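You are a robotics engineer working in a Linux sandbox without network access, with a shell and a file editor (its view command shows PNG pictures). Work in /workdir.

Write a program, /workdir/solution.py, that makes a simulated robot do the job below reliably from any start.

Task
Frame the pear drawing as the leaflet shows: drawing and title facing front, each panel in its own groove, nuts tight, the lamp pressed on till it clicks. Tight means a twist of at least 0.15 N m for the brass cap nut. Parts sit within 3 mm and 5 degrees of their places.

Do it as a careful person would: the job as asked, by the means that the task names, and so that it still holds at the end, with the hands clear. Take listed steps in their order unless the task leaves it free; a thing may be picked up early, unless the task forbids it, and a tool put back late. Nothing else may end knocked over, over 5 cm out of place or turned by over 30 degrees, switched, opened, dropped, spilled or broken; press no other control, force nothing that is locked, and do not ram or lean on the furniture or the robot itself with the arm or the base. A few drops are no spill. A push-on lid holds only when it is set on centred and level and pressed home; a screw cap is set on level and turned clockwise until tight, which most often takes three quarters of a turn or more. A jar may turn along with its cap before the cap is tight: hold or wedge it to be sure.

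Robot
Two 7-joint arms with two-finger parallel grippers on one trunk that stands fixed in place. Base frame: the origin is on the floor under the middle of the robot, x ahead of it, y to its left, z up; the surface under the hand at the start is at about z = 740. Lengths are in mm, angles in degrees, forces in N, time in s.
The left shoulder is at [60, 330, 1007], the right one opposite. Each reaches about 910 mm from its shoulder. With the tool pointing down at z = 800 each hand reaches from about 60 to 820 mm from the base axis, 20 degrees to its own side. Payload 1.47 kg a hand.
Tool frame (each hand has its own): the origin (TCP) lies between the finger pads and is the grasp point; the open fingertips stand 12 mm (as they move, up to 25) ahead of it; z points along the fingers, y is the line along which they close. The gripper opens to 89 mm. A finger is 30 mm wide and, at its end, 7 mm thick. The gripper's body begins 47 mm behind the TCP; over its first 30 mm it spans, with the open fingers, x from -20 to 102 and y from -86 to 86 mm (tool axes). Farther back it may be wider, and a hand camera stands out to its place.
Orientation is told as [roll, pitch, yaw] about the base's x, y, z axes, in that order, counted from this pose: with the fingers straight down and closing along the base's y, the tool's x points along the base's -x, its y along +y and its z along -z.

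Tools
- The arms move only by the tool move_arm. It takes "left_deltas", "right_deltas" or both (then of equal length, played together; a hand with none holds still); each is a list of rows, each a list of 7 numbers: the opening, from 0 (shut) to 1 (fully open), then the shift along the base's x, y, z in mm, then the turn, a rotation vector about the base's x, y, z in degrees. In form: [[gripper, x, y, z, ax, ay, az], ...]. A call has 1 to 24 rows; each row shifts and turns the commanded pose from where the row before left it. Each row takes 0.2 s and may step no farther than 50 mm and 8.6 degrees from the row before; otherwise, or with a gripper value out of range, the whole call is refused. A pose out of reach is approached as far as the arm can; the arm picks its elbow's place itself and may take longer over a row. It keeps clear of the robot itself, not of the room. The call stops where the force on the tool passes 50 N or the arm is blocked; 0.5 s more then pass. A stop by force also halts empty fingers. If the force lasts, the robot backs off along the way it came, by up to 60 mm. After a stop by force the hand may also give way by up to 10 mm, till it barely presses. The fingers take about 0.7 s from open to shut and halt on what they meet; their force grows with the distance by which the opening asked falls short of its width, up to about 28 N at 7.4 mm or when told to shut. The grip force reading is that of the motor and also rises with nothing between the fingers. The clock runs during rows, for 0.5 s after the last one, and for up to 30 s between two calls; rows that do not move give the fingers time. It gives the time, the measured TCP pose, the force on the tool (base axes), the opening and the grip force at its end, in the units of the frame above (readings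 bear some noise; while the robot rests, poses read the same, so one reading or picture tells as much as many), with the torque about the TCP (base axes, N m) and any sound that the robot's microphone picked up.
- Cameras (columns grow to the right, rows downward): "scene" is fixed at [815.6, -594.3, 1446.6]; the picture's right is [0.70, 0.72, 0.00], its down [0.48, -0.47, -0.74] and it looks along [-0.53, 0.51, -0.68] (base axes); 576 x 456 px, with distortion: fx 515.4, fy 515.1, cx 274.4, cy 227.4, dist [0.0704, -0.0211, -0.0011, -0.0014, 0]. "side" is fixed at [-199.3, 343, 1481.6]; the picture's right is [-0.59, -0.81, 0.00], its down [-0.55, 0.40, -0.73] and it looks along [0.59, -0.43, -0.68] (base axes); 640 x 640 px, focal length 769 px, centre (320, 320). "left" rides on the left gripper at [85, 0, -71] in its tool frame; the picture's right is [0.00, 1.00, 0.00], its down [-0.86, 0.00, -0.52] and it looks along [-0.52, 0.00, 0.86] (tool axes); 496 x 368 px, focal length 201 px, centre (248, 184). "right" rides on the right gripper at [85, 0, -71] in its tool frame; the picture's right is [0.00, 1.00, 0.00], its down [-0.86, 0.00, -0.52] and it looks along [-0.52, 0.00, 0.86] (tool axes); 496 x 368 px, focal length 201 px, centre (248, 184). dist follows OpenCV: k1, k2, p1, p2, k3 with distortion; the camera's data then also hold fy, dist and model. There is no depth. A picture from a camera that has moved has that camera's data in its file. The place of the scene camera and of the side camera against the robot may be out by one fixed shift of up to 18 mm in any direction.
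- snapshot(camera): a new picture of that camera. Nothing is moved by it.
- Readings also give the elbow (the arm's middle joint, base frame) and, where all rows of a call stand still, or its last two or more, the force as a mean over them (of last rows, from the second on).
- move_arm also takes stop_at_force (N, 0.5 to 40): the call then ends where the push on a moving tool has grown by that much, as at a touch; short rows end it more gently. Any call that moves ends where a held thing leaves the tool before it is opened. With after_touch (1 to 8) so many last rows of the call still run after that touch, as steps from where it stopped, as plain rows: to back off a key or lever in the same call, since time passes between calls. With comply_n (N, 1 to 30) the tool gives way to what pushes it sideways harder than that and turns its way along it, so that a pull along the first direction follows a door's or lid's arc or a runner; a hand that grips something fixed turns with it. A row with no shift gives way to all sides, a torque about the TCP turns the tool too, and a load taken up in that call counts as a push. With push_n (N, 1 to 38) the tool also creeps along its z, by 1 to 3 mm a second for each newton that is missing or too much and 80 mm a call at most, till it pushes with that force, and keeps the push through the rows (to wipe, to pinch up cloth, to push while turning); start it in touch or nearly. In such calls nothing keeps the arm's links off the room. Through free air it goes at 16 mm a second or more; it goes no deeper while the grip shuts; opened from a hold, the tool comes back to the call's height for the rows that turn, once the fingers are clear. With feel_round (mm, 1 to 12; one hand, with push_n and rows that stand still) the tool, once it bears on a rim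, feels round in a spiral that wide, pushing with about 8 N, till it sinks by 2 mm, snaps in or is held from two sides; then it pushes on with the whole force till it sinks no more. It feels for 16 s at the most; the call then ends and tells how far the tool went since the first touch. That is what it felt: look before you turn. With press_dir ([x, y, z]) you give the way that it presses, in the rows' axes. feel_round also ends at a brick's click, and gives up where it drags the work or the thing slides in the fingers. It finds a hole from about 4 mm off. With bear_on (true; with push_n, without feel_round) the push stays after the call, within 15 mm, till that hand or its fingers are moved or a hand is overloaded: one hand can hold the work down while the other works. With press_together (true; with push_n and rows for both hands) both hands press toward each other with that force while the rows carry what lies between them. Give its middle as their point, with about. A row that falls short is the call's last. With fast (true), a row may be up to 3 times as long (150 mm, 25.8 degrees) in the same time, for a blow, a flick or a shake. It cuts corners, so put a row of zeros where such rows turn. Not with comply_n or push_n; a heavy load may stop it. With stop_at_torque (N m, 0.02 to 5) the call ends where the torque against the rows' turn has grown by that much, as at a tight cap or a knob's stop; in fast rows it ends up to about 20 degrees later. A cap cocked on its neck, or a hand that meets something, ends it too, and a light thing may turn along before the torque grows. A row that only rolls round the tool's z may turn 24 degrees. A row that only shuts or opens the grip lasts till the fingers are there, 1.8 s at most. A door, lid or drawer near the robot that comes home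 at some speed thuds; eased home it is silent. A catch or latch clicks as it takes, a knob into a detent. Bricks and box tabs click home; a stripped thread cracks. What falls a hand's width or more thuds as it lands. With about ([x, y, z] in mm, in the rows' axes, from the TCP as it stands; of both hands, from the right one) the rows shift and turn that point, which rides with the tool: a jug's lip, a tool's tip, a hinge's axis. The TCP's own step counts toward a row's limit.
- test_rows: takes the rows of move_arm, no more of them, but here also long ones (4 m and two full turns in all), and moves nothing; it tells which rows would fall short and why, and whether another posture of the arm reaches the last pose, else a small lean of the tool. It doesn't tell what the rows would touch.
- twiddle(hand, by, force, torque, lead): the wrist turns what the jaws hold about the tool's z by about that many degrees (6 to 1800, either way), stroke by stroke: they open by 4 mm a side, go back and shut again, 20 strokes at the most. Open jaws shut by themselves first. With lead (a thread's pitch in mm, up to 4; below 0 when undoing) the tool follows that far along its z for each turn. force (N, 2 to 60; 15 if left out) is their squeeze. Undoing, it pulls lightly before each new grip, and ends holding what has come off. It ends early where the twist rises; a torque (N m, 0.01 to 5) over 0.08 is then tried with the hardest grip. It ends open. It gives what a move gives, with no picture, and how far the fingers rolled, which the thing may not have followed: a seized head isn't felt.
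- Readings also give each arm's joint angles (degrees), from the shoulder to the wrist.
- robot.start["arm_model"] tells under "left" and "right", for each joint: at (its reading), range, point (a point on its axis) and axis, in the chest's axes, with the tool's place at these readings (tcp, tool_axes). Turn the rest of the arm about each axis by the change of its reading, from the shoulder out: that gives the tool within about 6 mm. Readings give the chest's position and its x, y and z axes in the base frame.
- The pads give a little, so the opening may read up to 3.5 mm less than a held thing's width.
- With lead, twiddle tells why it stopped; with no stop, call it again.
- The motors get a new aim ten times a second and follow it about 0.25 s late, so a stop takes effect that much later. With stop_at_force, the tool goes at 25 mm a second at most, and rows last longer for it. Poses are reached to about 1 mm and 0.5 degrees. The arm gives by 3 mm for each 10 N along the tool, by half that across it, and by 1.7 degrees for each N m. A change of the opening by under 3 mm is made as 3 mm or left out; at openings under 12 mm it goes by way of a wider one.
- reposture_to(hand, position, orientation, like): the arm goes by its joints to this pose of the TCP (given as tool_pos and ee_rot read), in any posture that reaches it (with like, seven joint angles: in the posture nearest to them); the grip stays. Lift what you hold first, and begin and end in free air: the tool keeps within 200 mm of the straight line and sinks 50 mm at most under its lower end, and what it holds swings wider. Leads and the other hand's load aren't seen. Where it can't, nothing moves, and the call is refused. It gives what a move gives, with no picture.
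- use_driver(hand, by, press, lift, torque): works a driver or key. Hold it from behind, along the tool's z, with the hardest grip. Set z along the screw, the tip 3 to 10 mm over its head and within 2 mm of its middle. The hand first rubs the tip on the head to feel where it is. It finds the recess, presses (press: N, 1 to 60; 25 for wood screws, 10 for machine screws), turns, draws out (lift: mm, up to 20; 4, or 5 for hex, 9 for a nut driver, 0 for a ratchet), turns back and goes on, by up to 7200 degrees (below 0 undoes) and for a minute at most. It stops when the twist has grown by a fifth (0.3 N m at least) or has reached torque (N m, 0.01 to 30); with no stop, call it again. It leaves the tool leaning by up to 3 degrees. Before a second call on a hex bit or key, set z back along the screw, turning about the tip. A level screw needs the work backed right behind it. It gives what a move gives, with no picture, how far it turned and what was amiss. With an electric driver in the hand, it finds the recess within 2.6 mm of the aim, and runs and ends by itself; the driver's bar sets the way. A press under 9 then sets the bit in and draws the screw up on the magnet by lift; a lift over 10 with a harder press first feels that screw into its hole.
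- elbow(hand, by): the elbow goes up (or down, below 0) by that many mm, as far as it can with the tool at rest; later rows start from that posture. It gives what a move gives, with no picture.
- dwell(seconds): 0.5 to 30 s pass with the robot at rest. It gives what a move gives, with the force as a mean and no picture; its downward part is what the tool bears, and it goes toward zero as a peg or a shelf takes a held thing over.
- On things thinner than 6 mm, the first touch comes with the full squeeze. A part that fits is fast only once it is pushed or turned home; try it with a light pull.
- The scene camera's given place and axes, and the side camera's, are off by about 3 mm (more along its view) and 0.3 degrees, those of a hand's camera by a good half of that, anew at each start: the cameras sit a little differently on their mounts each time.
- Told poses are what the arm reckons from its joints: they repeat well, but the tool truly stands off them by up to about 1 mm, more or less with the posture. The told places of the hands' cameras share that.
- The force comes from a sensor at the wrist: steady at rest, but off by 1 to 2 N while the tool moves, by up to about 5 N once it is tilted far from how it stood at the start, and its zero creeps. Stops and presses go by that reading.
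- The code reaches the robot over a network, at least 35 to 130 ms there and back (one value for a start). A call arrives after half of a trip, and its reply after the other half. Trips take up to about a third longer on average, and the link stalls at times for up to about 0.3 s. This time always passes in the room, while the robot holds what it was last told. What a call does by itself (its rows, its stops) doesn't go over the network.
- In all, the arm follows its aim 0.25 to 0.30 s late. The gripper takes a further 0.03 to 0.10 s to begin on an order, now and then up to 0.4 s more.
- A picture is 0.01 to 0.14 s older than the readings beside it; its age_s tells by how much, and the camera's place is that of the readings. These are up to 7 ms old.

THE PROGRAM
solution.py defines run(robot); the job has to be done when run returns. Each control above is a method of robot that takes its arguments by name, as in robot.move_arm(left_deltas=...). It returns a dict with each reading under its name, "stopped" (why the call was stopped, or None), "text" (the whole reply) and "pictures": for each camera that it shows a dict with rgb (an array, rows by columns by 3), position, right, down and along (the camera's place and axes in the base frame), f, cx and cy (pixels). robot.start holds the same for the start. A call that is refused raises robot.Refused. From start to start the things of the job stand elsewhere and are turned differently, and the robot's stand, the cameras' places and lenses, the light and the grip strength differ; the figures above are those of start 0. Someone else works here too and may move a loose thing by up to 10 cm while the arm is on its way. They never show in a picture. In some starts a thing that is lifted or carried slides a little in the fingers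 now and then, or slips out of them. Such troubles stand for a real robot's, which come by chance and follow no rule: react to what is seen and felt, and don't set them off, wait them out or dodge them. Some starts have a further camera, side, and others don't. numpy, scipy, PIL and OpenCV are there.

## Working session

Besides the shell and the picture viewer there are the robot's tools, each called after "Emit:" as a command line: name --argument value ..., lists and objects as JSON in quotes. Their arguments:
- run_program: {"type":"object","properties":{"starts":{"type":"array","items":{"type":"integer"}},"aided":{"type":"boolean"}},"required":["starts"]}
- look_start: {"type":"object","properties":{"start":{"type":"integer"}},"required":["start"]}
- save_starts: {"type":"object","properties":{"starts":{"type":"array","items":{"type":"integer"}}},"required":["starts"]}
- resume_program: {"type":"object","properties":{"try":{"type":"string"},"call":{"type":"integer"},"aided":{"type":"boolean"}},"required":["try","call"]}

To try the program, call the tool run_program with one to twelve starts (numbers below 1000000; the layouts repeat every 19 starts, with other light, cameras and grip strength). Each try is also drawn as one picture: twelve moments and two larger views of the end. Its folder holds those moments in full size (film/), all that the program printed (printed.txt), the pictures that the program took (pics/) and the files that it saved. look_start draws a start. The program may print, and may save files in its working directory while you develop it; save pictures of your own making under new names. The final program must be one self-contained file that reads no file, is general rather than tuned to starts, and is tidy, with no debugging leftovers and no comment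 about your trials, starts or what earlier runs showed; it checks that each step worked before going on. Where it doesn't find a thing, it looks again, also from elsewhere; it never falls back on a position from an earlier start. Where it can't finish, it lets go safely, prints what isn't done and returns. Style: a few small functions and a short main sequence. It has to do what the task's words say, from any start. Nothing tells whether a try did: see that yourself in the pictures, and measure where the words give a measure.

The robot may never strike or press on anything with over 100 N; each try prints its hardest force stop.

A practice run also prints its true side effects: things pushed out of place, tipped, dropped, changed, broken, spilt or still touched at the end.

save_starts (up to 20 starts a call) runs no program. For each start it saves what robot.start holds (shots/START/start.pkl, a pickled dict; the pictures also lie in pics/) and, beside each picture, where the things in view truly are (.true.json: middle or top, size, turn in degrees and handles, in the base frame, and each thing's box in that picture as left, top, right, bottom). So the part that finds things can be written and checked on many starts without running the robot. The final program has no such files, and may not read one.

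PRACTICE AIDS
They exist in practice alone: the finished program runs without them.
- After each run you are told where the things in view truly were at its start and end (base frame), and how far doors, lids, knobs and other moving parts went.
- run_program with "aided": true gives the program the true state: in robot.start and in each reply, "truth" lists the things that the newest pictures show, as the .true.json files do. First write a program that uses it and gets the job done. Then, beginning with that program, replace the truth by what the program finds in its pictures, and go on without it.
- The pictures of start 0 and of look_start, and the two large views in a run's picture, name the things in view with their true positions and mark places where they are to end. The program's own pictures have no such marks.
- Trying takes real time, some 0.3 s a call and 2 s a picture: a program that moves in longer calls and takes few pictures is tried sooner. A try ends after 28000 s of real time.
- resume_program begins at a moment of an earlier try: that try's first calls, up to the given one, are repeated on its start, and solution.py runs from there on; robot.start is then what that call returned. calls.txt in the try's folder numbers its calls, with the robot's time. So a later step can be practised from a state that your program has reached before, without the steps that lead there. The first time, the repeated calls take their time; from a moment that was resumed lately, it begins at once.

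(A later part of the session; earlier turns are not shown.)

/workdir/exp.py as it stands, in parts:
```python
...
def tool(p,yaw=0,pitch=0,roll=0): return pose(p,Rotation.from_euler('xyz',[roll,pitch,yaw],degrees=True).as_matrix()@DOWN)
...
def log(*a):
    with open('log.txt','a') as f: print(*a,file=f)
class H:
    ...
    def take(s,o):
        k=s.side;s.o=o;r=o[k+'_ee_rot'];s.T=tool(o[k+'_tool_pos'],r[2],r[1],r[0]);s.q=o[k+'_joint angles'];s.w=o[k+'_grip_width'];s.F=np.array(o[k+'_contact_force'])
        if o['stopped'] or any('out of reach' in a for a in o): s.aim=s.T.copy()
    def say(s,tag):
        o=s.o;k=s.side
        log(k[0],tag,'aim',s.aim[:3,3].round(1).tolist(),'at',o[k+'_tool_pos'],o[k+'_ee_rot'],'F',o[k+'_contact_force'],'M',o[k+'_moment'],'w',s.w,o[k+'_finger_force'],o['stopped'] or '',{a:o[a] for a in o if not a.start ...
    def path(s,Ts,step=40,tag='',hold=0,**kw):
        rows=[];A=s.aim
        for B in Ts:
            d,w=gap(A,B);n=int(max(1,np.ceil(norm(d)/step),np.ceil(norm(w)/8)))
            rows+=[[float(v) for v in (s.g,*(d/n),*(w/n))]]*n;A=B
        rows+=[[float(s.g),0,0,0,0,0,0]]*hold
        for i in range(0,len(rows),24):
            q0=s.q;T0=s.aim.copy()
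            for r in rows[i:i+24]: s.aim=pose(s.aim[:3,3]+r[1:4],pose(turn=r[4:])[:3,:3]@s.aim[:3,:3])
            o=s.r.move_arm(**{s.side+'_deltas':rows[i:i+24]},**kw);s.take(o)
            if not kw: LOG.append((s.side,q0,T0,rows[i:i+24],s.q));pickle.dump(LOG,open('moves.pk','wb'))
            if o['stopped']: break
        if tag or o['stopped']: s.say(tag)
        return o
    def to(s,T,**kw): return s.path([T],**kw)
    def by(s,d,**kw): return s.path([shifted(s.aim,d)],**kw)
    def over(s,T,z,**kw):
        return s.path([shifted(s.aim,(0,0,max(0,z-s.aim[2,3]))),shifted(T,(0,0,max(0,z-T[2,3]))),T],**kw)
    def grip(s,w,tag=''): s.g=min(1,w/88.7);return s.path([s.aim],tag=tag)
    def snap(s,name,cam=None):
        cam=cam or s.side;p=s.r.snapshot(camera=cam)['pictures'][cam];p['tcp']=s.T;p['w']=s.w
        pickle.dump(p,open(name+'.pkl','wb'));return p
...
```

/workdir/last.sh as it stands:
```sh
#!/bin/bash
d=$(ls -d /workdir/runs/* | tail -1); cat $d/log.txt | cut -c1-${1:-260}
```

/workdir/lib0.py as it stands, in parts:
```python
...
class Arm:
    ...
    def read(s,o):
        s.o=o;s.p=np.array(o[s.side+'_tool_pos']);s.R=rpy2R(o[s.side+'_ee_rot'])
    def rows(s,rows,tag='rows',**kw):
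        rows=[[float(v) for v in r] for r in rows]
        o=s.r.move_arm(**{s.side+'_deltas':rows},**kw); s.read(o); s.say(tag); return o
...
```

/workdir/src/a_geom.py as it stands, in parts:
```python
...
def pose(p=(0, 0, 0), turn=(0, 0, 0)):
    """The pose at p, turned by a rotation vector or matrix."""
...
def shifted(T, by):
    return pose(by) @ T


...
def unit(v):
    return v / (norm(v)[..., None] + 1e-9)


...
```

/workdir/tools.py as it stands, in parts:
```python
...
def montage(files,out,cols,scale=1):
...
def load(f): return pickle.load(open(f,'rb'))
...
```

```bash
cd /workdir; ./last.sh
```

```text
r above aim [249.0, 25.0, 850.0] at [249.2, 23.5, 849.9] [-0.1, -0.1, -79.9] F [0.2, 0.1, 0.1] M [-0.02, 0.03, 0.0] w 56.0 0.0  {'clock': 7.5}
r rail aim [249.0, 25.0, 773.0] at [248.8, 24.8, 773.3] [-0.1, -0.1, -79.9] F [-1.1, 0.1, 1.6] M [0.12, 0.05, 0.08] w 40.0 27.8  {'clock': 10.9}
r try 0 0 aim [405.3, -44.9, 795.4] at [405.3, -44.9, 795.4] [-0.1, -0.1, -90.0] F [0.1, -0.1, 0.2] M [0.1, 0.0, 0.01] w 40.0 28.3 stopped in row 10 (right hand): the force on the tool changed by as much as was asked; the commanded pose now lies on the row's l
r try 1 0 aim [405.1, -45.5, 803.4] at [405.1, -45.5, 803.4] [0.2, 0.1, -90.1] F [0.1, 0.0, -0.5] M [-0.01, 0.0, 0.0] w 40.0 27.3 stopped in row 7 (right hand): the force on the tool changed by as much as was asked; the commanded pose now lies on the row's lin
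r try 2 0 aim [407.8, -44.8, 805.5] at [407.8, -44.8, 805.5] [0.2, 0.0, -90.0] F [0.1, 0.1, 0.5] M [-0.05, 0.02, 0.01] w 40.0 28.2 stopped in row 5 (right hand): the force on the tool changed by as much as was asked; the commanded pose now lies on the row's li
r try -1 0 aim [404.3, -45.4, 798.6] at [404.3, -45.4, 798.6] [-0.2, 0.0, -90.0] F [1.1, 0.3, -1.0] M [-0.01, 0.0, -0.03] w 40.0 27.6 stopped in row 9 (right hand): the force on the tool changed by as much as was asked; the commanded pose now lies on the row's
r try -2 0 aim [403.5, -45.3, 803.9] at [403.5, -45.3, 803.9] [-0.1, 0.0, -90.0] F [1.6, -0.1, -0.1] M [-0.01, -0.1, 0.02] w 40.0 27.8 stopped in row 7 (right hand): the force on the tool changed by as much as was asked; the commanded pose now lies on the row'
r try 0 1 aim [404.4, -44.1, 803.8] at [404.4, -44.1, 803.8] [-0.2, 0.0, -90.0] F [0.0, -0.8, -0.4] M [0.0, -0.03, 0.0] w 40.0 28.0 stopped in row 6 (right hand): the force on the tool changed by as much as was asked; the commanded pose now lies on the row's l
r try 0 -1 aim [404.7, -45.4, 795.2] at [404.7, -45.4, 795.2] [-0.1, 0.1, -90.0] F [-0.2, 0.0, 0.2] M [0.12, -0.03, 0.03] w 40.0 28.4 stopped in row 10 (right hand): the force on the tool changed by as much as was asked; the commanded pose now lies on the row'
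r try 0 2 aim [405.4, -42.7, 805.2] at [405.4, -42.7, 805.2] [0.4, -0.1, -90.0] F [0.1, -0.1, 0.4] M [0.02, 0.02, 0.01] w 40.0 27.8 stopped in row 6 (right hand): the force on the tool changed by as much as was asked; the commanded pose now lies on the row's l
r try 0 -2 aim [404.3, -46.6, 803.8] at [404.3, -46.6, 803.8] [0.0, 0.1, -89.9] F [0.0, 2.0, 0.0] M [0.07, 0.01, 0.0] w 40.0 27.4 stopped in row 7 (right hand): the force on the tool changed by as much as was asked; the commanded pose now lies on the row's lin
r seat aim [405.0, -45.0, 790.0] at [404.8, -45.3, 795.2] [0.0, 0.1, -90.0] F [-4.9, -3.8, 11.2] M [0.07, -0.06, 0.07] w 40.0 27.6  {'clock': 52.8}
r rest aim [405.0, -45.0, 790.0] at [404.9, -45.3, 795.1] [0.0, 0.1, -90.0] F [-5.2, -4.3, 13.2] M [-0.2, 0.3, 0.02] w 40.0 27.6  {'clock': 54.0}
r open aim [405.0, -45.0, 790.0] at [404.8, -45.3, 795.1] [0.0, 0.0, -90.0] F [-0.1, 0.0, 0.0] M [-0.01, -0.02, 0.02] w 56.0 0.1  {'clock': 55.7}
r post aim [465.0, -255.0, 925.0] at [465.1, -256.0, 924.9] [0.0, 0.1, -90.0] F [-0.1, 0.2, 0.0] M [-0.04, -0.03, 0.01] w 40.0 27.4  {'clock': 62.9}
r lift aim [465.0, -255.0, 985.0] at [464.6, -256.1, 984.5] [-0.1, 0.0, -90.0] F [0.1, 0.2, -0.9] M [-0.03, 0.02, -0.01] w 40.0 28.0  {'clock': 64.0}
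r try 0 0 aim [405.2, 62.1, 951.4] at [405.2, 62.1, 951.4] [-0.1, 0.1, -90.0] F [0.0, 0.1, -0.8] M [0.0, 0.01, 0.01] w 40.0 28.0 stopped in row 4 (right hand): the force on the tool changed by as much as was asked; the commanded pose now lies on the row's line
r try 1 0 aim [405.5, 59.9, 950.6] at [405.5, 59.9, 950.6] [-0.1, 0.1, -90.0] F [0.0, 0.6, 0.4] M [0.0, 0.03, -0.01] w 40.0 27.4 stopped in row 3 (right hand): the force on the tool changed by as much as was asked; the commanded pose now lies on the row's line
r try 2 0 aim [407.1, 60.6, 950.3] at [407.1, 60.6, 950.3] [0.2, -0.3, -90.0] F [0.0, -0.1, 0.2] M [-0.01, 0.04, 0.0] w 40.0 27.7 stopped in row 3 (right hand): the force on the tool changed by as much as was asked; the commanded pose now lies on the row's lin
r try 3 0 aim [407.6, 61.0, 950.0] at [407.6, 61.0, 950.0] [0.0, -0.2, -90.0] F [-0.2, 0.4, -0.1] M [0.01, -0.02, 0.0] w 40.0 27.9 stopped in row 3 (right hand): the force on the tool changed by as much as was asked; the commanded pose now lies on the row's li
r try -1 0 aim [403.5, 60.6, 950.0] at [403.5, 60.6, 950.0] [-0.4, 0.1, -90.0] F [0.1, 0.0, 0.3] M [-0.05, 0.02, 0.0] w 40.0 28.3 stopped in row 3 (right hand): the force on the tool changed by as much as was asked; the commanded pose now lies on the row's lin
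r try -2 0 aim [403.4, 61.1, 949.6] at [403.4, 61.1, 949.6] [0.3, 0.2, -90.0] F [0.0, 0.1, -0.3] M [0.05, 0.04, -0.02] w 40.0 27.6 stopped in row 4 (right hand): the force on the tool changed by as much as was asked; the commanded pose now lies on the row's li
r try -3 0 aim [401.7, 61.2, 949.0] at [401.7, 61.2, 949.0] [0.0, -0.2, -90.0] F [-0.3, 0.0, 0.6] M [-0.05, -0.03, 0.01] w 40.0 28.0 stopped in row 4 (right hand): the force on the tool changed by as much as was asked; the commanded pose now lies on the row's 
r try 0 1 aim [405.5, 62.2, 949.0] at [405.5, 62.2, 949.0] [0.1, -0.2, -90.0] F [0.1, 0.1, -0.1] M [-0.04, -0.01, 0.02] w 40.0 27.3 stopped in row 4 (right hand): the force on the tool changed by as much as was asked; the commanded pose now lies on the row's l
r try 0 -1 aim [404.9, 59.6, 949.2] at [404.9, 59.6, 949.2] [-0.4, 0.1, -90.0] F [0.1, 0.0, 0.1] M [-0.06, 0.03, 0.01] w 40.0 28.3 stopped in row 3 (right hand): the force on the tool changed by as much as was asked; the commanded pose now lies on the row's li
r try 0 2 aim [405.3, 63.5, 949.2] at [405.3, 63.5, 949.2] [0.3, 0.1, -90.0] F [-0.1, 0.1, 0.4] M [-0.05, 0.02, 0.0] w 40.0 28.0 stopped in row 3 (right hand): the force on the tool changed by as much as was asked; the commanded pose now lies on the row's line
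r try 0 -2 aim [404.6, 58.6, 949.0] at [404.6, 58.6, 949.0] [0.3, 0.2, -90.0] F [-0.1, 0.2, 0.3] M [-0.01, 0.02, 0.0] w 40.0 28.0 stopped in row 3 (right hand): the force on the tool changed by as much as was asked; the commanded pose now lies on the row's lin
r try 0 3 aim [405.1, 64.0, 948.5] at [405.1, 64.0, 948.5] [0.0, -0.3, -90.0] F [0.2, 0.1, 0.5] M [-0.05, 0.01, 0.0] w 40.0 28.1 stopped in row 4 (right hand): the force on the tool changed by as much as was asked; the commanded pose now lies on the row's line
r try 0 -3 aim [404.9, 58.1, 948.9] at [404.9, 58.1, 948.9] [-0.4, 0.1, -90.0] F [0.0, 0.1, 0.2] M [-0.01, 0.0, 0.01] w 40.0 28.1 stopped in row 4 (right hand): the force on the tool changed by as much as was asked; the commanded pose now lies on the row's lin
r seat aim [405.1, 65.4, 946.3] at [405.1, 65.4, 946.3] [0.3, 0.1, -89.9] F [-0.1, 0.1, -0.3] M [0.0, -0.02, 0.01] w 40.0 28.6 stopped in row 9 (right hand): the force on the tool changed by as much as was asked; the commanded pose now lies on the row's line, 
r rest aim [405.1, 65.4, 946.3] at [405.3, 65.2, 946.6] [0.3, 0.2, -89.9] F [0.1, 0.0, -0.7] M [0.02, 0.01, 0.01] w 40.0 27.4  {'clock': 109.0}
r open aim [405.1, 65.4, 946.3] at [405.3, 65.3, 946.7] [0.3, 0.2, -89.9] F [0.1, -0.1, 0.1] M [0.01, 0.01, 0.01] w 56.4 0.1  {'clock': 110.1}
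```

```bash
cd /workdir; grep "try 0 0" runs/007_start16/log.txt | cut -c200-700; python3 -c "
from tools import *
d='runs/007_start16/'
n='r1 r3 r4 p0 p1 p2 p3 p4'.split()
montage([load(d+x+'.pkl')['rgb'][:,8:488,::-1].copy() for x in n],'tmp/m1.png',4)
"
```

```text
much as was asked; the commanded pose now lies on the row's line, as far along as the tool got {'clock': 18.6}
h as was asked; the commanded pose now lies on the row's line, as far along as the tool got {'clock': 67.9}
```

View /workdir/tmp/m1.png

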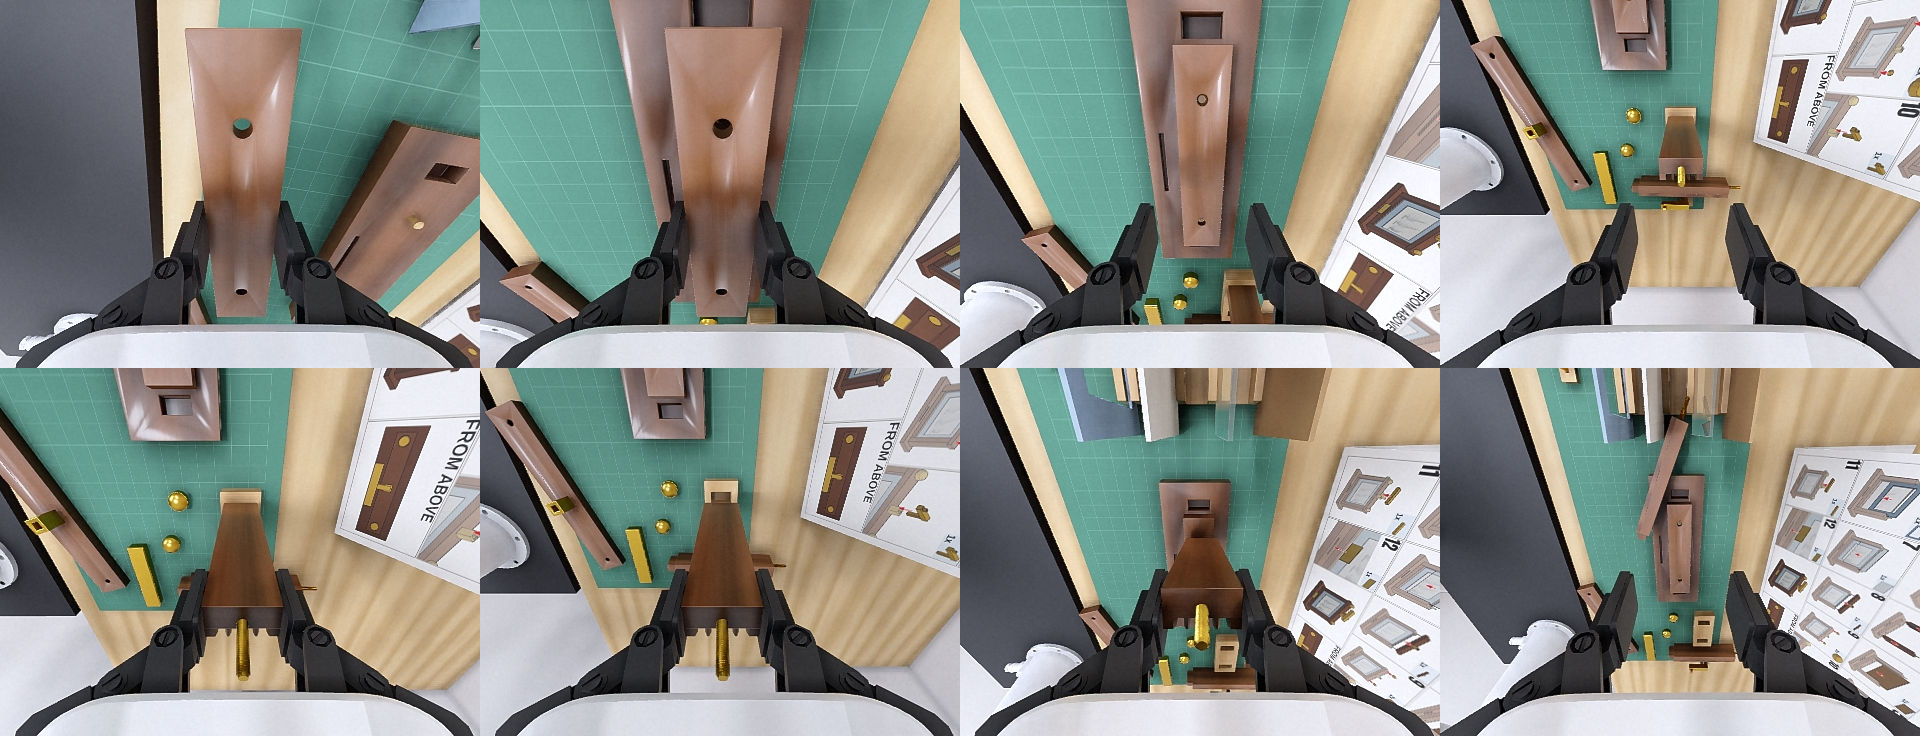

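```bash
cd /workdir
python3 - <<'E'
s=open('/workdir/exp.py').read()
s=s.replace("""o=s.r.move_arm(**{s.side+'_deltas':rows[i:i+24]},**kw);s.take(o)
""","""T1=s.aim.copy();o=s.r.move_arm(**{s.side+'_deltas':rows[i:i+24]},**kw);s.take(o)
            if o['stopped'] and "row's line" in o['stopped']:
                u=unit(T1[:3,3]-T0[:3,3]);s.aim=shifted(T0,u*((s.T[:3,3]-T0[:3,3])@u));o['stopped']='TOUCH '+o['stopped'][11:17]
""")
s=s.replace("'at',o[k+'_tool_pos']","'at',o[k+'_tool_pos']").replace("'text','stopped','pict'","'text','stopped','pict','clock'")
open('/workdir/exp.py','w').write(s)
E
grep -n snapshot runs/007_start16/calls.txt
cat > solution.py <<'E'
exec(open('/workdir/exp.py').read())
def run(robot):
    L=H(robot,'left');R=H(robot,'right');R.aim=tool((465,-255,985),-90)
    P=np.array([405,-45,0.])
    R.over(tool(P+(0,106,985),-90),985)
    for dx,dy in [(0,0),(1.5,0),(3,0),(-1.5,0),(-3,0),(0,1.5),(0,-1.5),(0,3),(0,-3)]:
        R.to(tool(P+(dx,dy+106,965),-90));R.by((0,0,-16))
        if (dx,dy)==(0,0): R.snap('p3')
        R.by((0,0,-14),step=2,stop_at_force=8,tag=f'try {dx} {dy}')
        R.to(shifted(R.aim,(0,0,965-R.aim[2,3])))
    R.snap('p3b')
    R.to(tool(P+(0,106,965),-90));R.by((0,0,-16));R.by((0,0,-28),step=2,stop_at_force=15,tag='seat');R.by((0,0,-4),hold=2,tag='rest')
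    R.grip(56,'open');R.by((0,0,80));R.snap('p4');R.snap('p5','side')
E
```

```text
4:4 7.6 s snapshot
8:8 12.0 s snapshot
10:10 14.4 s snapshot
12:12 15.9 s snapshot
44:44 56.8 s snapshot
46:46 59.7 s snapshot
49:49 63.0 s snapshot
51:51 64.1 s snapshot
53:53 66.6 s snapshot
97:97 111.3 s snapshot
98:98 111.4 s snapshot
```

Emit:
resume_program --try "007_start16" --call 50

```text
start 16: the program ran to its end; ended at 116 s after 47 calls; force stops 0; side effects: none; picture: runs/008_start16/film.png
truly, at the start (base frame, mm): short bottom rail middle [249.0, 25.0, 754.0], turned -80.0 degrees; grooved post middle [465.0, -255.0, 853.0], turned -90.0 degrees; grooved post middle [477.0, -373.0, 766.0], turned -92.0 degrees; clear pane middle [423.0, 240.0, 824.0], turned -90.0 degrees; window mount middle [337.0, 240.0, 824.0], turned -90.0 degrees; pear drawing middle [378.0, 240.0, 824.0], turned -90.0 degrees; backing board middle [468.0, 240.0, 824.0], turned -90.0 degrees; long top rail middle [234.0, -264.0, 767.0], turned 107.0 degrees; lamp arm middle [455.0, -400.0, 778.0], turned -90.0 degrees; title plate middle [260.0, 245.0, 763.0], turned -90.0 degrees; brass cap nut middle [389.0, -245.0, 756.0], turned 150.0 degrees; brass cap nut middle [370.0, -305.0, 756.0], turned -90.0 degrees; picture lamp middle [322.0, -363.0, 754.0], turned 91.0 degrees; frame plinth middle [400.0, -45.0, 762.0], turned -90.0 degrees; green parts board middle [365.0, -45.0, 758.0], turned -90.0 degrees; framing leaflet middle [687.0, -81.0, 873.0], turned -89.0 degrees
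truly, at the end (base frame, mm): short bottom rail middle [405.0, -46.0, 776.0], turned -90.0 degrees; grooved post middle [404.0, 163.0, 786.0], turned -90.0 degrees; grooved post middle [477.0, -373.0, 766.0], turned -92.0 degrees; clear pane middle [428.0, 246.0, 824.0], turned -90.0 degrees; window mount middle [337.0, 240.0, 824.0], turned -90.0 degrees; pear drawing middle [378.0, 240.0, 824.0], turned -90.0 degrees; backing board middle [468.0, 240.0, 824.0], turned -90.0 degrees; long top rail middle [234.0, -264.0, 767.0], turned 107.0 degrees; lamp arm middle [455.0, -400.0, 778.0], turned -90.0 degrees; title plate middle [260.0, 245.0, 763.0], turned -90.0 degrees; brass cap nut middle [389.0, -245.0, 756.0], turned 150.0 degrees; brass cap nut middle [370.0, -305.0, 756.0], turned -90.0 degrees; picture lamp middle [322.0, -363.0, 754.0], turned 91.0 degrees; frame plinth middle [400.0, -45.0, 762.0], turned -90.0 degrees; green parts board middle [365.0, -45.0, 758.0], turned -90.0 degrees; framing leaflet middle [687.0, -81.0, 873.0], turned -89.0 degrees
```

```bash
cd /workdir; ./last.sh
```

```text
r try 0 0 aim [405.0, 61.0, 935.0] at [404.6, 60.1, 934.7] [-0.1, 0.0, -90.0] F [0.0, 0.1, -0.8] M [-0.04, -0.01, 0.01] w 40.0 28.1  {}
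r try 1.5 0 aim [406.5, 61.0, 935.0] at [405.6, 60.4, 933.9] [-0.4, 0.0, -90.0] F [-0.7, 0.0, -1.0] M [-0.06, 0.19, 0.01] w 40.0 27.6  {}
r try 3 0 aim [408.0, 61.0, 935.0] at [407.4, 60.2, 934.8] [-0.7, 0.0, -90.0] F [-2.1, 0.0, 0.1] M [-0.07, 0.34, -0.01] w 40.0 28.2  {}
r try -1.5 0 aim [403.5, 61.0, 935.0] at [403.3, 59.8, 934.6] [0.4, 0.0, -90.0] F [1.7, -0.3, -0.1] M [0.02, -0.28, 0.01] w 40.0 28.4  {}
r try -3 0 aim [402.0, 61.0, 940.4] at [402.7, 60.6, 940.4] [0.3, 0.0, -90.0] F [0.3, -0.3, 0.5] M [0.02, -0.01, 0.01] w 40.0 27.9 TOUCH row 7  {}
r try 0 1.5 aim [405.0, 62.5, 935.0] at [404.5, 61.5, 934.9] [-0.1, -0.2, -90.0] F [0.0, 0.2, -0.9] M [-0.04, -0.01, 0.02] w 40.0 27.5  {}
r try 0 -1.5 aim [405.0, 59.5, 944.3] at [404.5, 59.1, 944.3] [-0.1, -0.1, -90.0] F [-0.2, 0.2, 0.6] M [0.02, 0.0, 0.01] w 40.0 27.7 TOUCH row 7  {}
r try 0 3 aim [405.0, 64.0, 935.0] at [404.6, 62.8, 935.0] [-0.1, -0.2, -90.0] F [-0.3, -0.1, -0.5] M [-0.07, -0.03, 0.01] w 40.0 28.4  {}
r try 0 -3 aim [405.0, 58.0, 944.3] at [404.9, 57.9, 944.3] [-0.1, -0.1, -90.0] F [-0.1, 0.2, 0.5] M [0.0, -0.02, 0.02] w 40.0 28.1 TOUCH row 7  {}
r seat aim [405.0, 61.0, 944.1] at [404.9, 61.8, 944.1] [-0.1, -0.1, -90.0] F [-0.4, 0.2, 0.5] M [0.08, 0.04, 0.02] w 40.0 27.1 TOUCH row 10 {}
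r rest aim [405.0, 61.0, 940.1] at [405.2, 61.4, 944.0] [-0.1, 0.1, -90.0] F [-1.5, 0.4, 6.2] M [0.01, 0.07, -0.01] w 40.0 28.0  {}
r open aim [405.0, 61.0, 940.1] at [405.1, 61.0, 944.1] [-0.1, 0.1, -90.0] F [0.0, -0.1, 0.1] M [0.0, -0.01, 0.0] w 56.4 0.1  {}
```

```bash
cd /workdir; cat >> exp.py <<'E'
def insert(h,T,top,depth,offs,force=8,tag=''):
    """T: tool pose at first touch; hop through offsets till it sinks"""
    for d in offs:
        h.to(shifted(T,(d[0],d[1],top+3)));h.by((0,0,-3))
        h.by((0,0,-top-depth),step=2.5,stop_at_force=force,tag=f'{tag} try {d}')
        if h.T[2,3]<T[2,3]-min(4,depth-1.5): return True
        h.to(shifted(h.aim,(0,0,T[2,3]+top+3-h.aim[2,3])))
    raise SystemExit
def press(h,f,tag=''):
    h.by((0,0,-20),step=2.5,stop_at_force=f,tag=tag+' press')
E
cat > solution.py <<'E'
exec(open('/workdir/exp.py').read())
def run(robot):
    L=H(robot,'left');R=H(robot,'right');R.aim=tool((465,-255,985),-90)
    P=np.array([405,-45,0.])
    R.by((0,0,10));R.to(tool((440,-200,995),-180));R.to(tool(P+(0,-106,995),-270));R.snap('a0')
    insert(R,tool(P+(0,-106,944),-270),5,8,[(0,0),(0,-2),(0,2),(0,-4),(0,4)],tag='post1')
    press(R,10);press(R,25);R.by((0,0,3),step=1.5,hold=2,tag='pull');press(R,10)
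    R.grip(56,'open');R.by((0,0,90));R.snap('a1')
    R.to(tool((450,-300,1050),-135));R.to(tool((520,-373,1000),-2,0));R.grip(32)
    G=tool((522,-374.5,784),-2,45)
    R.over(G@pose((0,0,-50)),1000);R.snap('b0');R.to(G,step=15,stop_at_force=10,tag='at post');R.grip(0,'post2');R.snap('b1');R.by((0,0,60));R.snap('b2');R.by((0,0,140))
    R.to(tool((380,-300,1080),0,-45));R.snap('b3')
    R.to(tool((300,-100,1090),0,-45));R.to(tool((400,61,1000),0,-45));R.snap('b4');R.snap('b5','side')
E
```

```text
(no output)
```

Emit:
resume_program --try "007_start16" --call 50

```text
start 16: the program ran to its end; ended at 112 s after 31 calls; force stops 0; side effects: none; picture: runs/009_start16/film.png
truly, at the start (base frame, mm): short bottom rail middle [249.0, 25.0, 754.0], turned -80.0 degrees; grooved post middle [465.0, -255.0, 853.0], turned -90.0 degrees; grooved post middle [477.0, -373.0, 766.0], turned -92.0 degrees; clear pane middle [423.0, 240.0, 824.0], turned -90.0 degrees; window mount middle [337.0, 240.0, 824.0], turned -90.0 degrees; pear drawing middle [378.0, 240.0, 824.0], turned -90.0 degrees; backing board middle [468.0, 240.0, 824.0], turned -90.0 degrees; long top rail middle [234.0, -264.0, 767.0], turned 107.0 degrees; lamp arm middle [455.0, -400.0, 778.0], turned -90.0 degrees; title plate middle [260.0, 245.0, 763.0], turned -90.0 degrees; brass cap nut middle [389.0, -245.0, 756.0], turned 150.0 degrees; brass cap nut middle [370.0, -305.0, 756.0], turned -90.0 degrees; picture lamp middle [322.0, -363.0, 754.0], turned 91.0 degrees; frame plinth middle [400.0, -45.0, 762.0], turned -90.0 degrees; green parts board middle [365.0, -45.0, 758.0], turned -90.0 degrees; framing leaflet middle [687.0, -81.0, 873.0], turned -89.0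 degrees
truly, at the end (base frame, mm): short bottom rail middle [405.0, -45.0, 776.0], turned -90.0 degrees; grooved post middle [405.0, -151.0, 857.0], turned 90.0 degrees; grooved post middle [513.0, -349.0, 770.0], turned -55.0 degrees; clear pane middle [423.0, 240.0, 824.0], turned -90.0 degrees; window mount middle [337.0, 240.0, 824.0], turned -90.0 degrees; pear drawing middle [378.0, 240.0, 824.0], turned -90.0 degrees; backing board middle [468.0, 240.0, 824.0], turned -90.0 degrees; long top rail middle [234.0, -264.0, 767.0], turned 107.0 degrees; lamp arm middle [456.0, -401.0, 778.0], turned -86.0 degrees; title plate middle [260.0, 245.0, 763.0], turned -90.0 degrees; brass cap nut middle [389.0, -245.0, 756.0], turned 150.0 degrees; brass cap nut middle [370.0, -305.0, 756.0], turned -90.0 degrees; picture lamp middle [322.0, -363.0, 754.0], turned 91.0 degrees; green parts board middle [365.0, -45.0, 758.0], turned -90.0 degrees; frame plinth middle [400.0, -45.0, 762.0], turned -90.0 degrees; framing leaflet middle [687.0, -81.0, 873.0], turned -89.0 degrees
```

```bash
cd /workdir; ./last.sh; cat >> tools.py <<'E'
def lastrun(): return sorted(glob.glob('/workdir/runs/*'))[-1]+'/'
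def show(names,cols=4,scale=1,d=None):
    d=d or lastrun()
    montage([cv2.resize(im,(480,480*im.shape[0]//im.shape[1])) for im in [load(d+x+'.pkl')['rgb'][...,::-1].copy() for x in names.split()]],'/workdir/tmp/m1.png',cols,scale)
E
python3 -c "
from tools import *
show('a0 a1 b0 b1 b2 b3 b4 b5')"
```

```text
r post1 try (0, 0) aim [405.0, -151.0, 936.0] at [404.7, -151.2, 934.9] [0.0, -0.1, 90.2] F [0.0, 0.5, -0.8] M [0.03, 0.01, 0.01] w 40.0 28.0  {}
r  press aim [405.0, -151.0, 928.4] at [405.3, -150.3, 928.4] [0.1, 0.1, 90.2] F [0.0, 0.2, 0.2] M [0.02, 0.03, 0.01] w 40.0 27.7 TOUCH row 6  {}
r  press aim [405.0, -151.0, 925.0] at [406.5, -150.4, 925.0] [0.3, -0.5, 90.2] F [-0.3, 0.3, -1.2] M [0.05, 0.06, 0.0] w 40.0 27.5 TOUCH row 8  {}
r pull aim [405.0, -151.0, 928.0] at [404.7, -151.6, 928.9] [-0.1, -0.3, 90.2] F [0.1, 1.0, -0.7] M [0.07, 0.04, -0.02] w 40.0 27.9  {}
r  press aim [405.0, -151.0, 923.9] at [405.4, -150.5, 923.9] [0.0, 0.0, 90.2] F [0.0, 0.2, 0.2] M [0.03, 0.02, 0.01] w 40.0 27.7 TOUCH row 6  {}
r open aim [405.0, -151.0, 923.9] at [404.7, -151.4, 923.9] [0.0, 0.0, 90.2] F [0.1, 0.2, 0.1] M [-0.04, 0.02, 0.01] w 56.4 0.1  {}
r at post aim [522.0, -374.5, 784.0] at [518.5, -375.3, 785.0] [-0.2, 42.5, -2.1] F [0.2, 0.5, 0.3] M [-0.04, -0.05, 0.02] w 32.5 0.1  {}
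r post2 aim [522.0, -374.5, 784.0] at [518.5, -375.4, 784.9] [-0.2, 42.6, -2.1] F [0.6, 0.3, 0.2] M [-0.04, -0.02, 0.03] w 22.0 27.9  {}
r  aim [518.1, -375.9, 982.9] at [518.1, -375.9, 982.9] [-0.1, 42.4, -2.2] F [0.3, 0.5, 0.1] M [-0.05, -0.02, 0.04] w 0.0 19.8 stopped in row 4 (right hand): the held thing left the tool; the commanded pose is now the measured one {'heard': 'thud'}
```

View /workdir/tmp/m1.png

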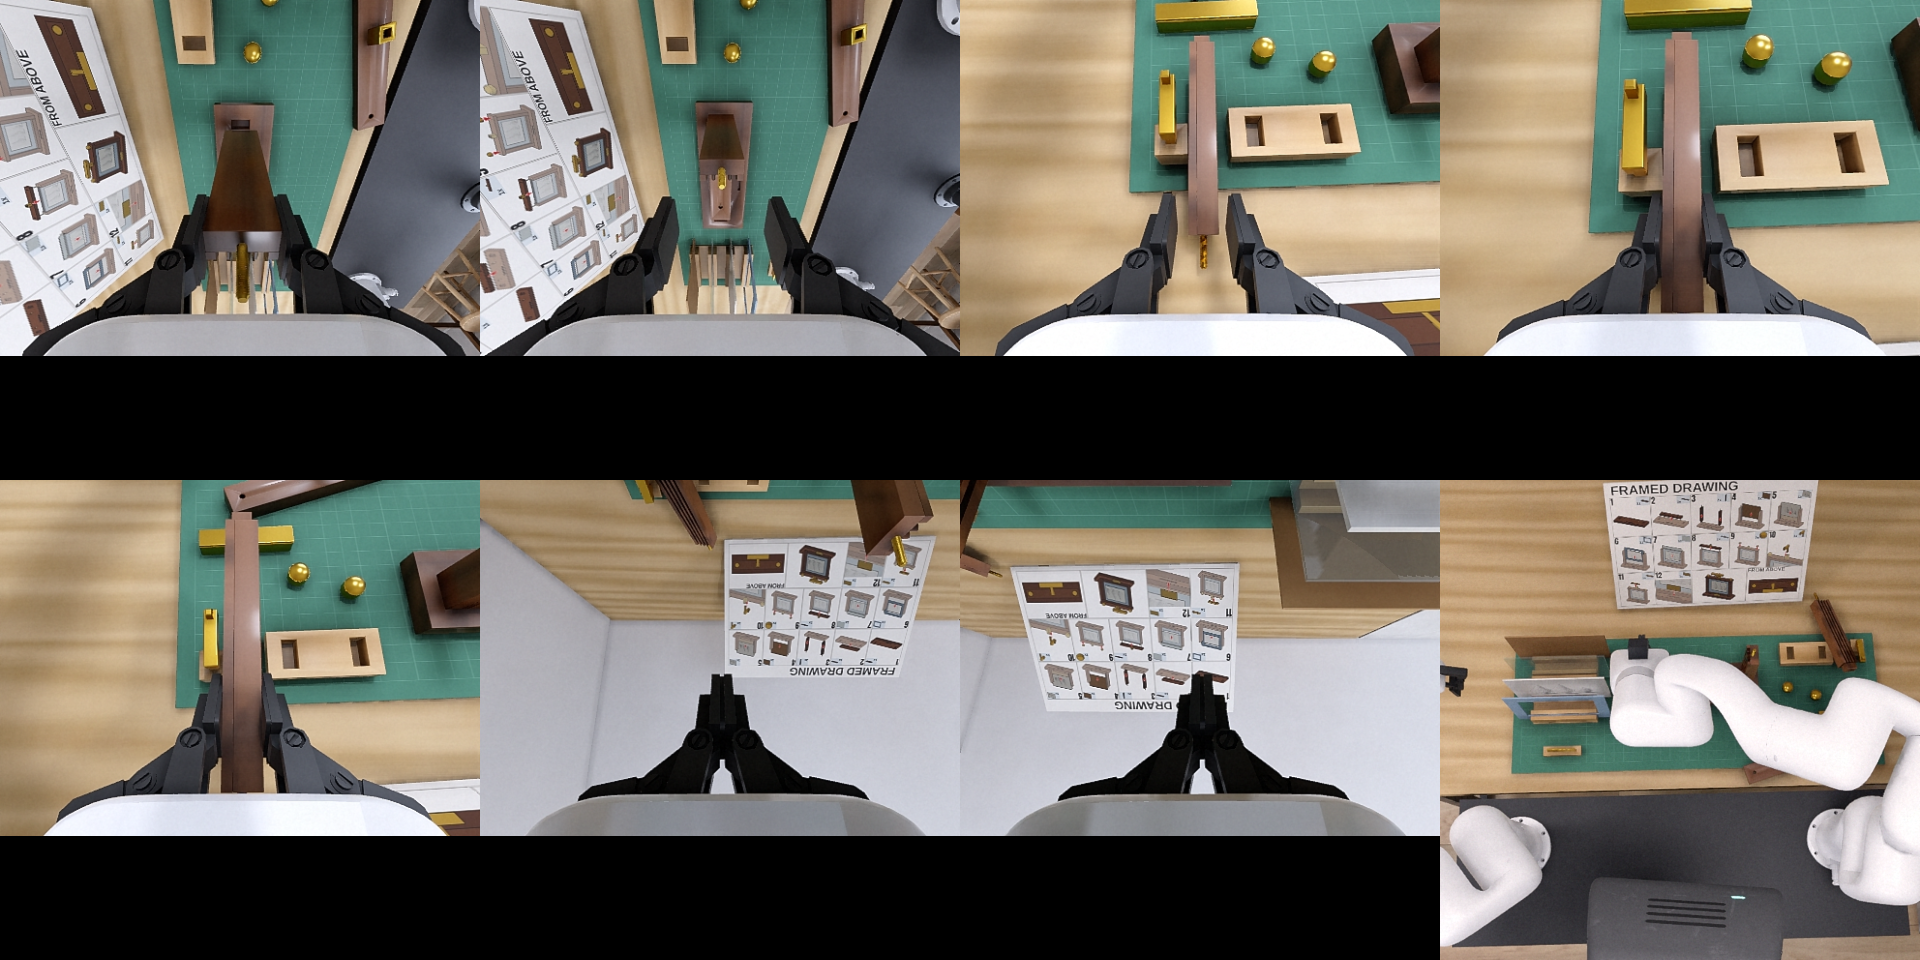

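```bash
cd /workdir; sed -n '68,82p' runs/009_start16/calls.txt | tr '\n' ';'; sed -i "s/if tag or o\['stopped'\]: s.say(tag)/if tag or o['stopped'] or any('reach' in a for a in o): s.say(tag)/" exp.py; python3 -c "
import pickle,numpy as np
for m in pickle.load(open('runs/009_start16/moves.pk','rb'))[6:]: print(m[1],np.round(np.sum(m[3],0)[1:]).tolist(),m[4])
"
```

```text
68 97.8 s move_arm;69 97.8 s snapshot;70 101.3 s move_arm;71 102.3 s move_arm;72 102.4 s snapshot;73 103.4 s move_arm;74 103.5 s snapshot;75 104.9 s move_arm;76 107.7 s move_arm;77 107.8 s snapshot;78 110.4 s move_arm;79 112.3 s move_arm;80 112.3 s snapshot;81 112.4 s snapshot;[-0.4, -13.8, 26.7, 137.4, 7.5, 55.3, 111.2] [0.0, 0.0, 0.0, 0.0, 0.0, 0.0] [-0.4, -14.0, 26.7, 137.5, 7.6, 55.3, 111.1]
[-0.4, -14.0, 26.7, 137.5, 7.6, 55.3, 111.1] [0.0, 0.0, 90.0, 0.0, 0.0, 0.0] [-0.4, -19.0, 24.5, 126.8, 8.2, 70.7, 110.0]
[-0.4, -19.0, 24.5, 126.8, 8.2, 70.7, 110.0] [45.0, -149.0, 36.0, 0.0, 0.0, 135.0] [10.9, -17.3, -5.8, 120.9, -1.6, 76.5, -39.5]
[10.9, -17.3, -5.8, 120.9, -1.6, 76.5, -39.5] [70.0, -73.0, -50.0, 0.0, 0.0, 133.0] [74.3, -12.3, -74.6, 114.4, -12.8, 69.3, -173.4]
[74.3, -12.3, -74.6, 114.4, -12.8, 69.3, -173.4] [0.0, 0.0, 0.0, 0.0, 0.0, 0.0] [74.2, -12.2, -74.5, 114.4, -12.7, 69.3, -173.4]
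[74.2, -12.2, -74.5, 114.4, -12.7, 69.3, -173.4] [37.0, -3.0, -181.0, 2.0, 45.0, 0.0] [143.8, -75.2, -108.7, 59.7, -50.9, 121.5, -154.8]
[135.0, -74.9, -108.8, 75.7, -50.1, 114.0, -150.3] [0.0, 0.0, 0.0, 0.0, 0.0, 0.0] [135.0, -74.9, -108.9, 75.6, -50.1, 114.1, -150.3]
[135.0, -74.9, -108.9, 75.6, -50.1, 114.1, -150.3] [0.0, 0.0, 60.0, 0.0, 0.0, 0.0] [134.6, -70.5, -105.4, 74.2, -46.9, 119.3, -149.8]
[134.6, -70.5, -105.4, 74.2, -46.9, 119.3, -149.8] [0.0, 0.0, 140.0, 0.0, 0.0, 0.0] [139.6, -61.7, -100.3, 60.1, -41.1, 134.5, -150.5]
[139.6, -61.7, -100.3, 60.1, -41.1, 134.5, -150.5] [-138.0, 76.0, 97.0, -2.0, -87.0, 2.0] [67.5, -86.3, -28.5, 159.2, -67.2, 79.0, -123.8]
[67.5, -86.3, -28.5, 159.2, -67.2, 79.0, -123.8] [-80.0, 200.0, 10.0, 0.0, -0.0, 0.0] [81.9, -49.0, -7.8, 147.7, -51.7, 75.1, -92.5]
[81.9, -49.0, -7.8, 147.7, -51.7, 75.1, -92.5] [100.0, 161.0, -90.0, 0.0, -0.0, 0.0] [78.3, -4.6, -16.6, 127.1, -57.8, 49.3, -81.8]
```

```bash
cd /workdir; cat > solution.py <<'E'
exec(open('/workdir/exp.py').read())
def run(robot):
    L=H(robot,'left');R=H(robot,'right');R.aim=tool((522,-374.5,844),-2,45)
    P=np.array([405,-45,0.])
    for i in range(5): R.by((0,0,28),step=14,tag='up');R.snap(f'u{i}')
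    R.to(tool((380,-300,1080),0,-45),tag='turned');R.snap('b3')
    R.to(tool((300,-100,1090),0,-45));R.to(tool((400,61,1000),0,-45),tag='over');R.snap('b4');R.snap('b5','side')
E
```

```text
(no output)
```

Emit:
resume_program --try "009_start16" --call 73

```text
start 16: the program ran to its end; ended at 118 s after 16 calls; force stops 0; side effects: frame right is still touched; picture: runs/010_start16/film.png
truly, at the start (base frame, mm): short bottom rail middle [249.0, 25.0, 754.0], turned -80.0 degrees; grooved post middle [465.0, -255.0, 853.0], turned -90.0 degrees; grooved post middle [477.0, -373.0, 766.0], turned -92.0 degrees; clear pane middle [423.0, 240.0, 824.0], turned -90.0 degrees; window mount middle [337.0, 240.0, 824.0], turned -90.0 degrees; pear drawing middle [378.0, 240.0, 824.0], turned -90.0 degrees; backing board middle [468.0, 240.0, 824.0], turned -90.0 degrees; long top rail middle [234.0, -264.0, 767.0], turned 107.0 degrees; lamp arm middle [455.0, -400.0, 778.0], turned -90.0 degrees; title plate middle [260.0, 245.0, 763.0], turned -90.0 degrees; brass cap nut middle [389.0, -245.0, 756.0], turned 150.0 degrees; brass cap nut middle [370.0, -305.0, 756.0], turned -90.0 degrees; picture lamp middle [322.0, -363.0, 754.0], turned 91.0 degrees; frame plinth middle [400.0, -45.0, 762.0], turned -90.0 degrees; green parts board middle [365.0, -45.0, 758.0], turned -90.0 degrees; framing leaflet middle [687.0, -81.0, 873.0], turned -89.0 degrees
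truly, at the end (base frame, mm): short bottom rail middle [405.0, -45.0, 776.0], turned -90.0 degrees; grooved post middle [405.0, -151.0, 857.0], turned 90.0 degrees; grooved post middle [415.0, 59.0, 960.0], turned -90.0 degrees; clear pane middle [423.0, 240.0, 824.0], turned -90.0 degrees; window mount middle [337.0, 240.0, 824.0], turned -90.0 degrees; pear drawing middle [378.0, 240.0, 824.0], turned -90.0 degrees; backing board middle [468.0, 240.0, 824.0], turned -90.0 degrees; long top rail middle [234.0, -264.0, 767.0], turned 107.0 degrees; lamp arm middle [455.0, -400.0, 778.0], turned -90.0 degrees; title plate middle [260.0, 245.0, 763.0], turned -90.0 degrees; brass cap nut middle [389.0, -245.0, 756.0], turned 150.0 degrees; brass cap nut middle [370.0, -305.0, 756.0], turned -90.0 degrees; picture lamp middle [322.0, -363.0, 754.0], turned 91.0 degrees; green parts board middle [365.0, -45.0, 758.0], turned -90.0 degrees; frame plinth middle [400.0, -45.0, 762.0], turned -90.0 degrees; framing leaflet middle [687.0, -81.0, 873.0], turned -89.0 degrees
```

```bash
cd /workdir; ./last.sh; python3 -c "
from tools import *
show('u0 u1 u2 u4 b3 b4',3)"
```

```text
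r up aim [522.0, -374.5, 872.0] at [518.0, -375.7, 872.8] [-0.2, 42.4, -2.1] F [0.3, 0.4, -0.9] M [-0.03, -0.06, 0.01] w 22.0 27.9  {}
r up aim [522.0, -374.5, 900.0] at [518.7, -375.9, 901.2] [-0.2, 42.4, -2.1] F [0.1, 0.1, -0.8] M [-0.01, -0.08, -0.01] w 22.0 28.3  {}
r up aim [522.0, -374.5, 928.0] at [518.7, -375.8, 929.1] [-0.2, 42.4, -2.1] F [0.1, -0.1, -0.6] M [0.01, -0.11, -0.02] w 22.0 28.0  {}
r up aim [522.0, -374.5, 956.0] at [518.8, -375.1, 957.2] [-0.2, 42.4, -2.1] F [0.5, 0.3, -0.6] M [-0.02, -0.06, 0.02] w 22.0 28.4  {}
r up aim [522.0, -374.5, 984.0] at [518.5, -375.2, 984.5] [-0.2, 42.4, -2.1] F [-0.1, 0.6, -0.9] M [-0.06, -0.09, 0.03] w 22.0 28.1  {}
r turned aim [380.0, -300.0, 1080.0] at [376.7, -301.3, 1080.5] [0.3, -47.2, -0.6] F [0.1, 0.1, -0.6] M [-0.02, 0.11, 0.0] w 22.0 28.0  {}
r over aim [400.0, 61.0, 1000.0] at [396.8, 59.2, 1001.6] [-0.1, -47.6, -0.3] F [0.2, -0.1, -0.3] M [0.01, 0.13, 0.02] w 22.0 27.5  {}
```

View /workdir/tmp/m1.png

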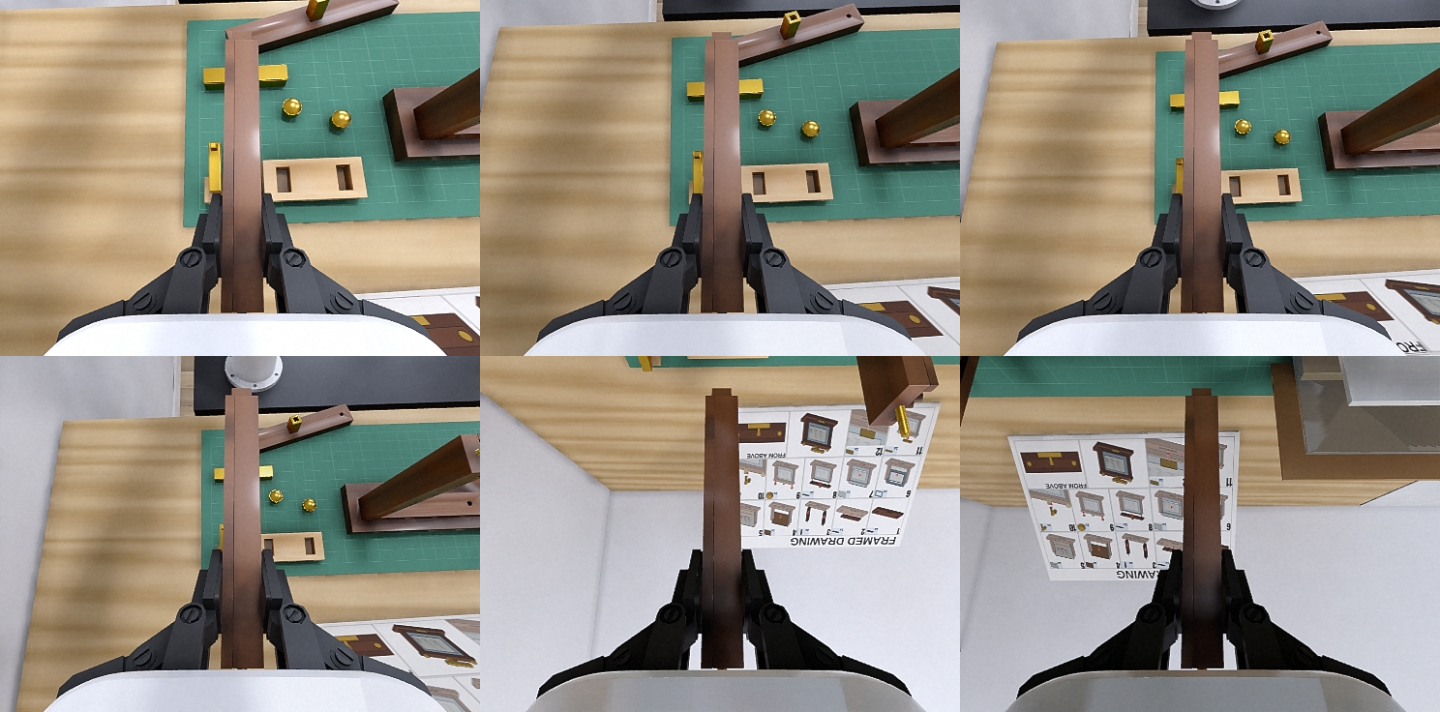

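```bash
cd /workdir; tail -3 runs/010_start16/calls.txt; cat > solution.py <<'E'
exec(open('/workdir/exp.py').read())
def run(robot):
    L=H(robot,'left');R=H(robot,'right')
    P=np.array([405,-45,0.])
    T=tool((386.8,61.2,912.6),0,-47.5)
    R.to(shifted(T,(0,0,15)),hold=1);R.snap('c0')
    insert(R,T,5,8,[(0,0),(-2,0),(2,0),(-4,0),(4,0)],tag='post2');press(R,10)
    R.grip(40,'open');R.to(R.aim@pose((0,0,-70)));R.by((0,0,130));R.to(tool((300,-400,1120),-90))
    L.to(tool((400,300,1050),-90));L.grip(22)
    for i,(x,gx) in enumerate([(468.5,11.25),(378.5,3.75),(338,-3.75),(423.5,-11.25)]):
        L.to(tool((x,240,960),-90),hold=1);L.snap(f'd{i}');L.to(tool((x,240,908.6),-90),step=15);L.grip(0,'panel');L.by((0,0,40),step=10);L.by((0,0,175),step=25)
        T=tool((405+gx,-45,1090.6),-90)
        L.to(shifted(T,(0,0,33)),step=25);L.to(shifted(T,(0,0,8)),hold=1);L.snap(f'e{i}');L.snap(f'es{i}','side')
        insert(L,T,5,12,[(0,0),(0,-1.5),(0,1.5),(1,0),(-1,0),(0,3),(0,-3)],force=5,tag='panel')
        L.snap(f'f{i}')
        L.to(tool((405+gx,-45,958.5),-90),step=10,stop_at_force=10,tag='down')
        L.grip(22,'open');L.by((0,0,60));L.snap(f'g{i}')
        L.to(tool((x,240,1018),-90))
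E
```

```text
87 117.3 s move_arm
88 117.4 s snapshot
89 117.5 s snapshot
```

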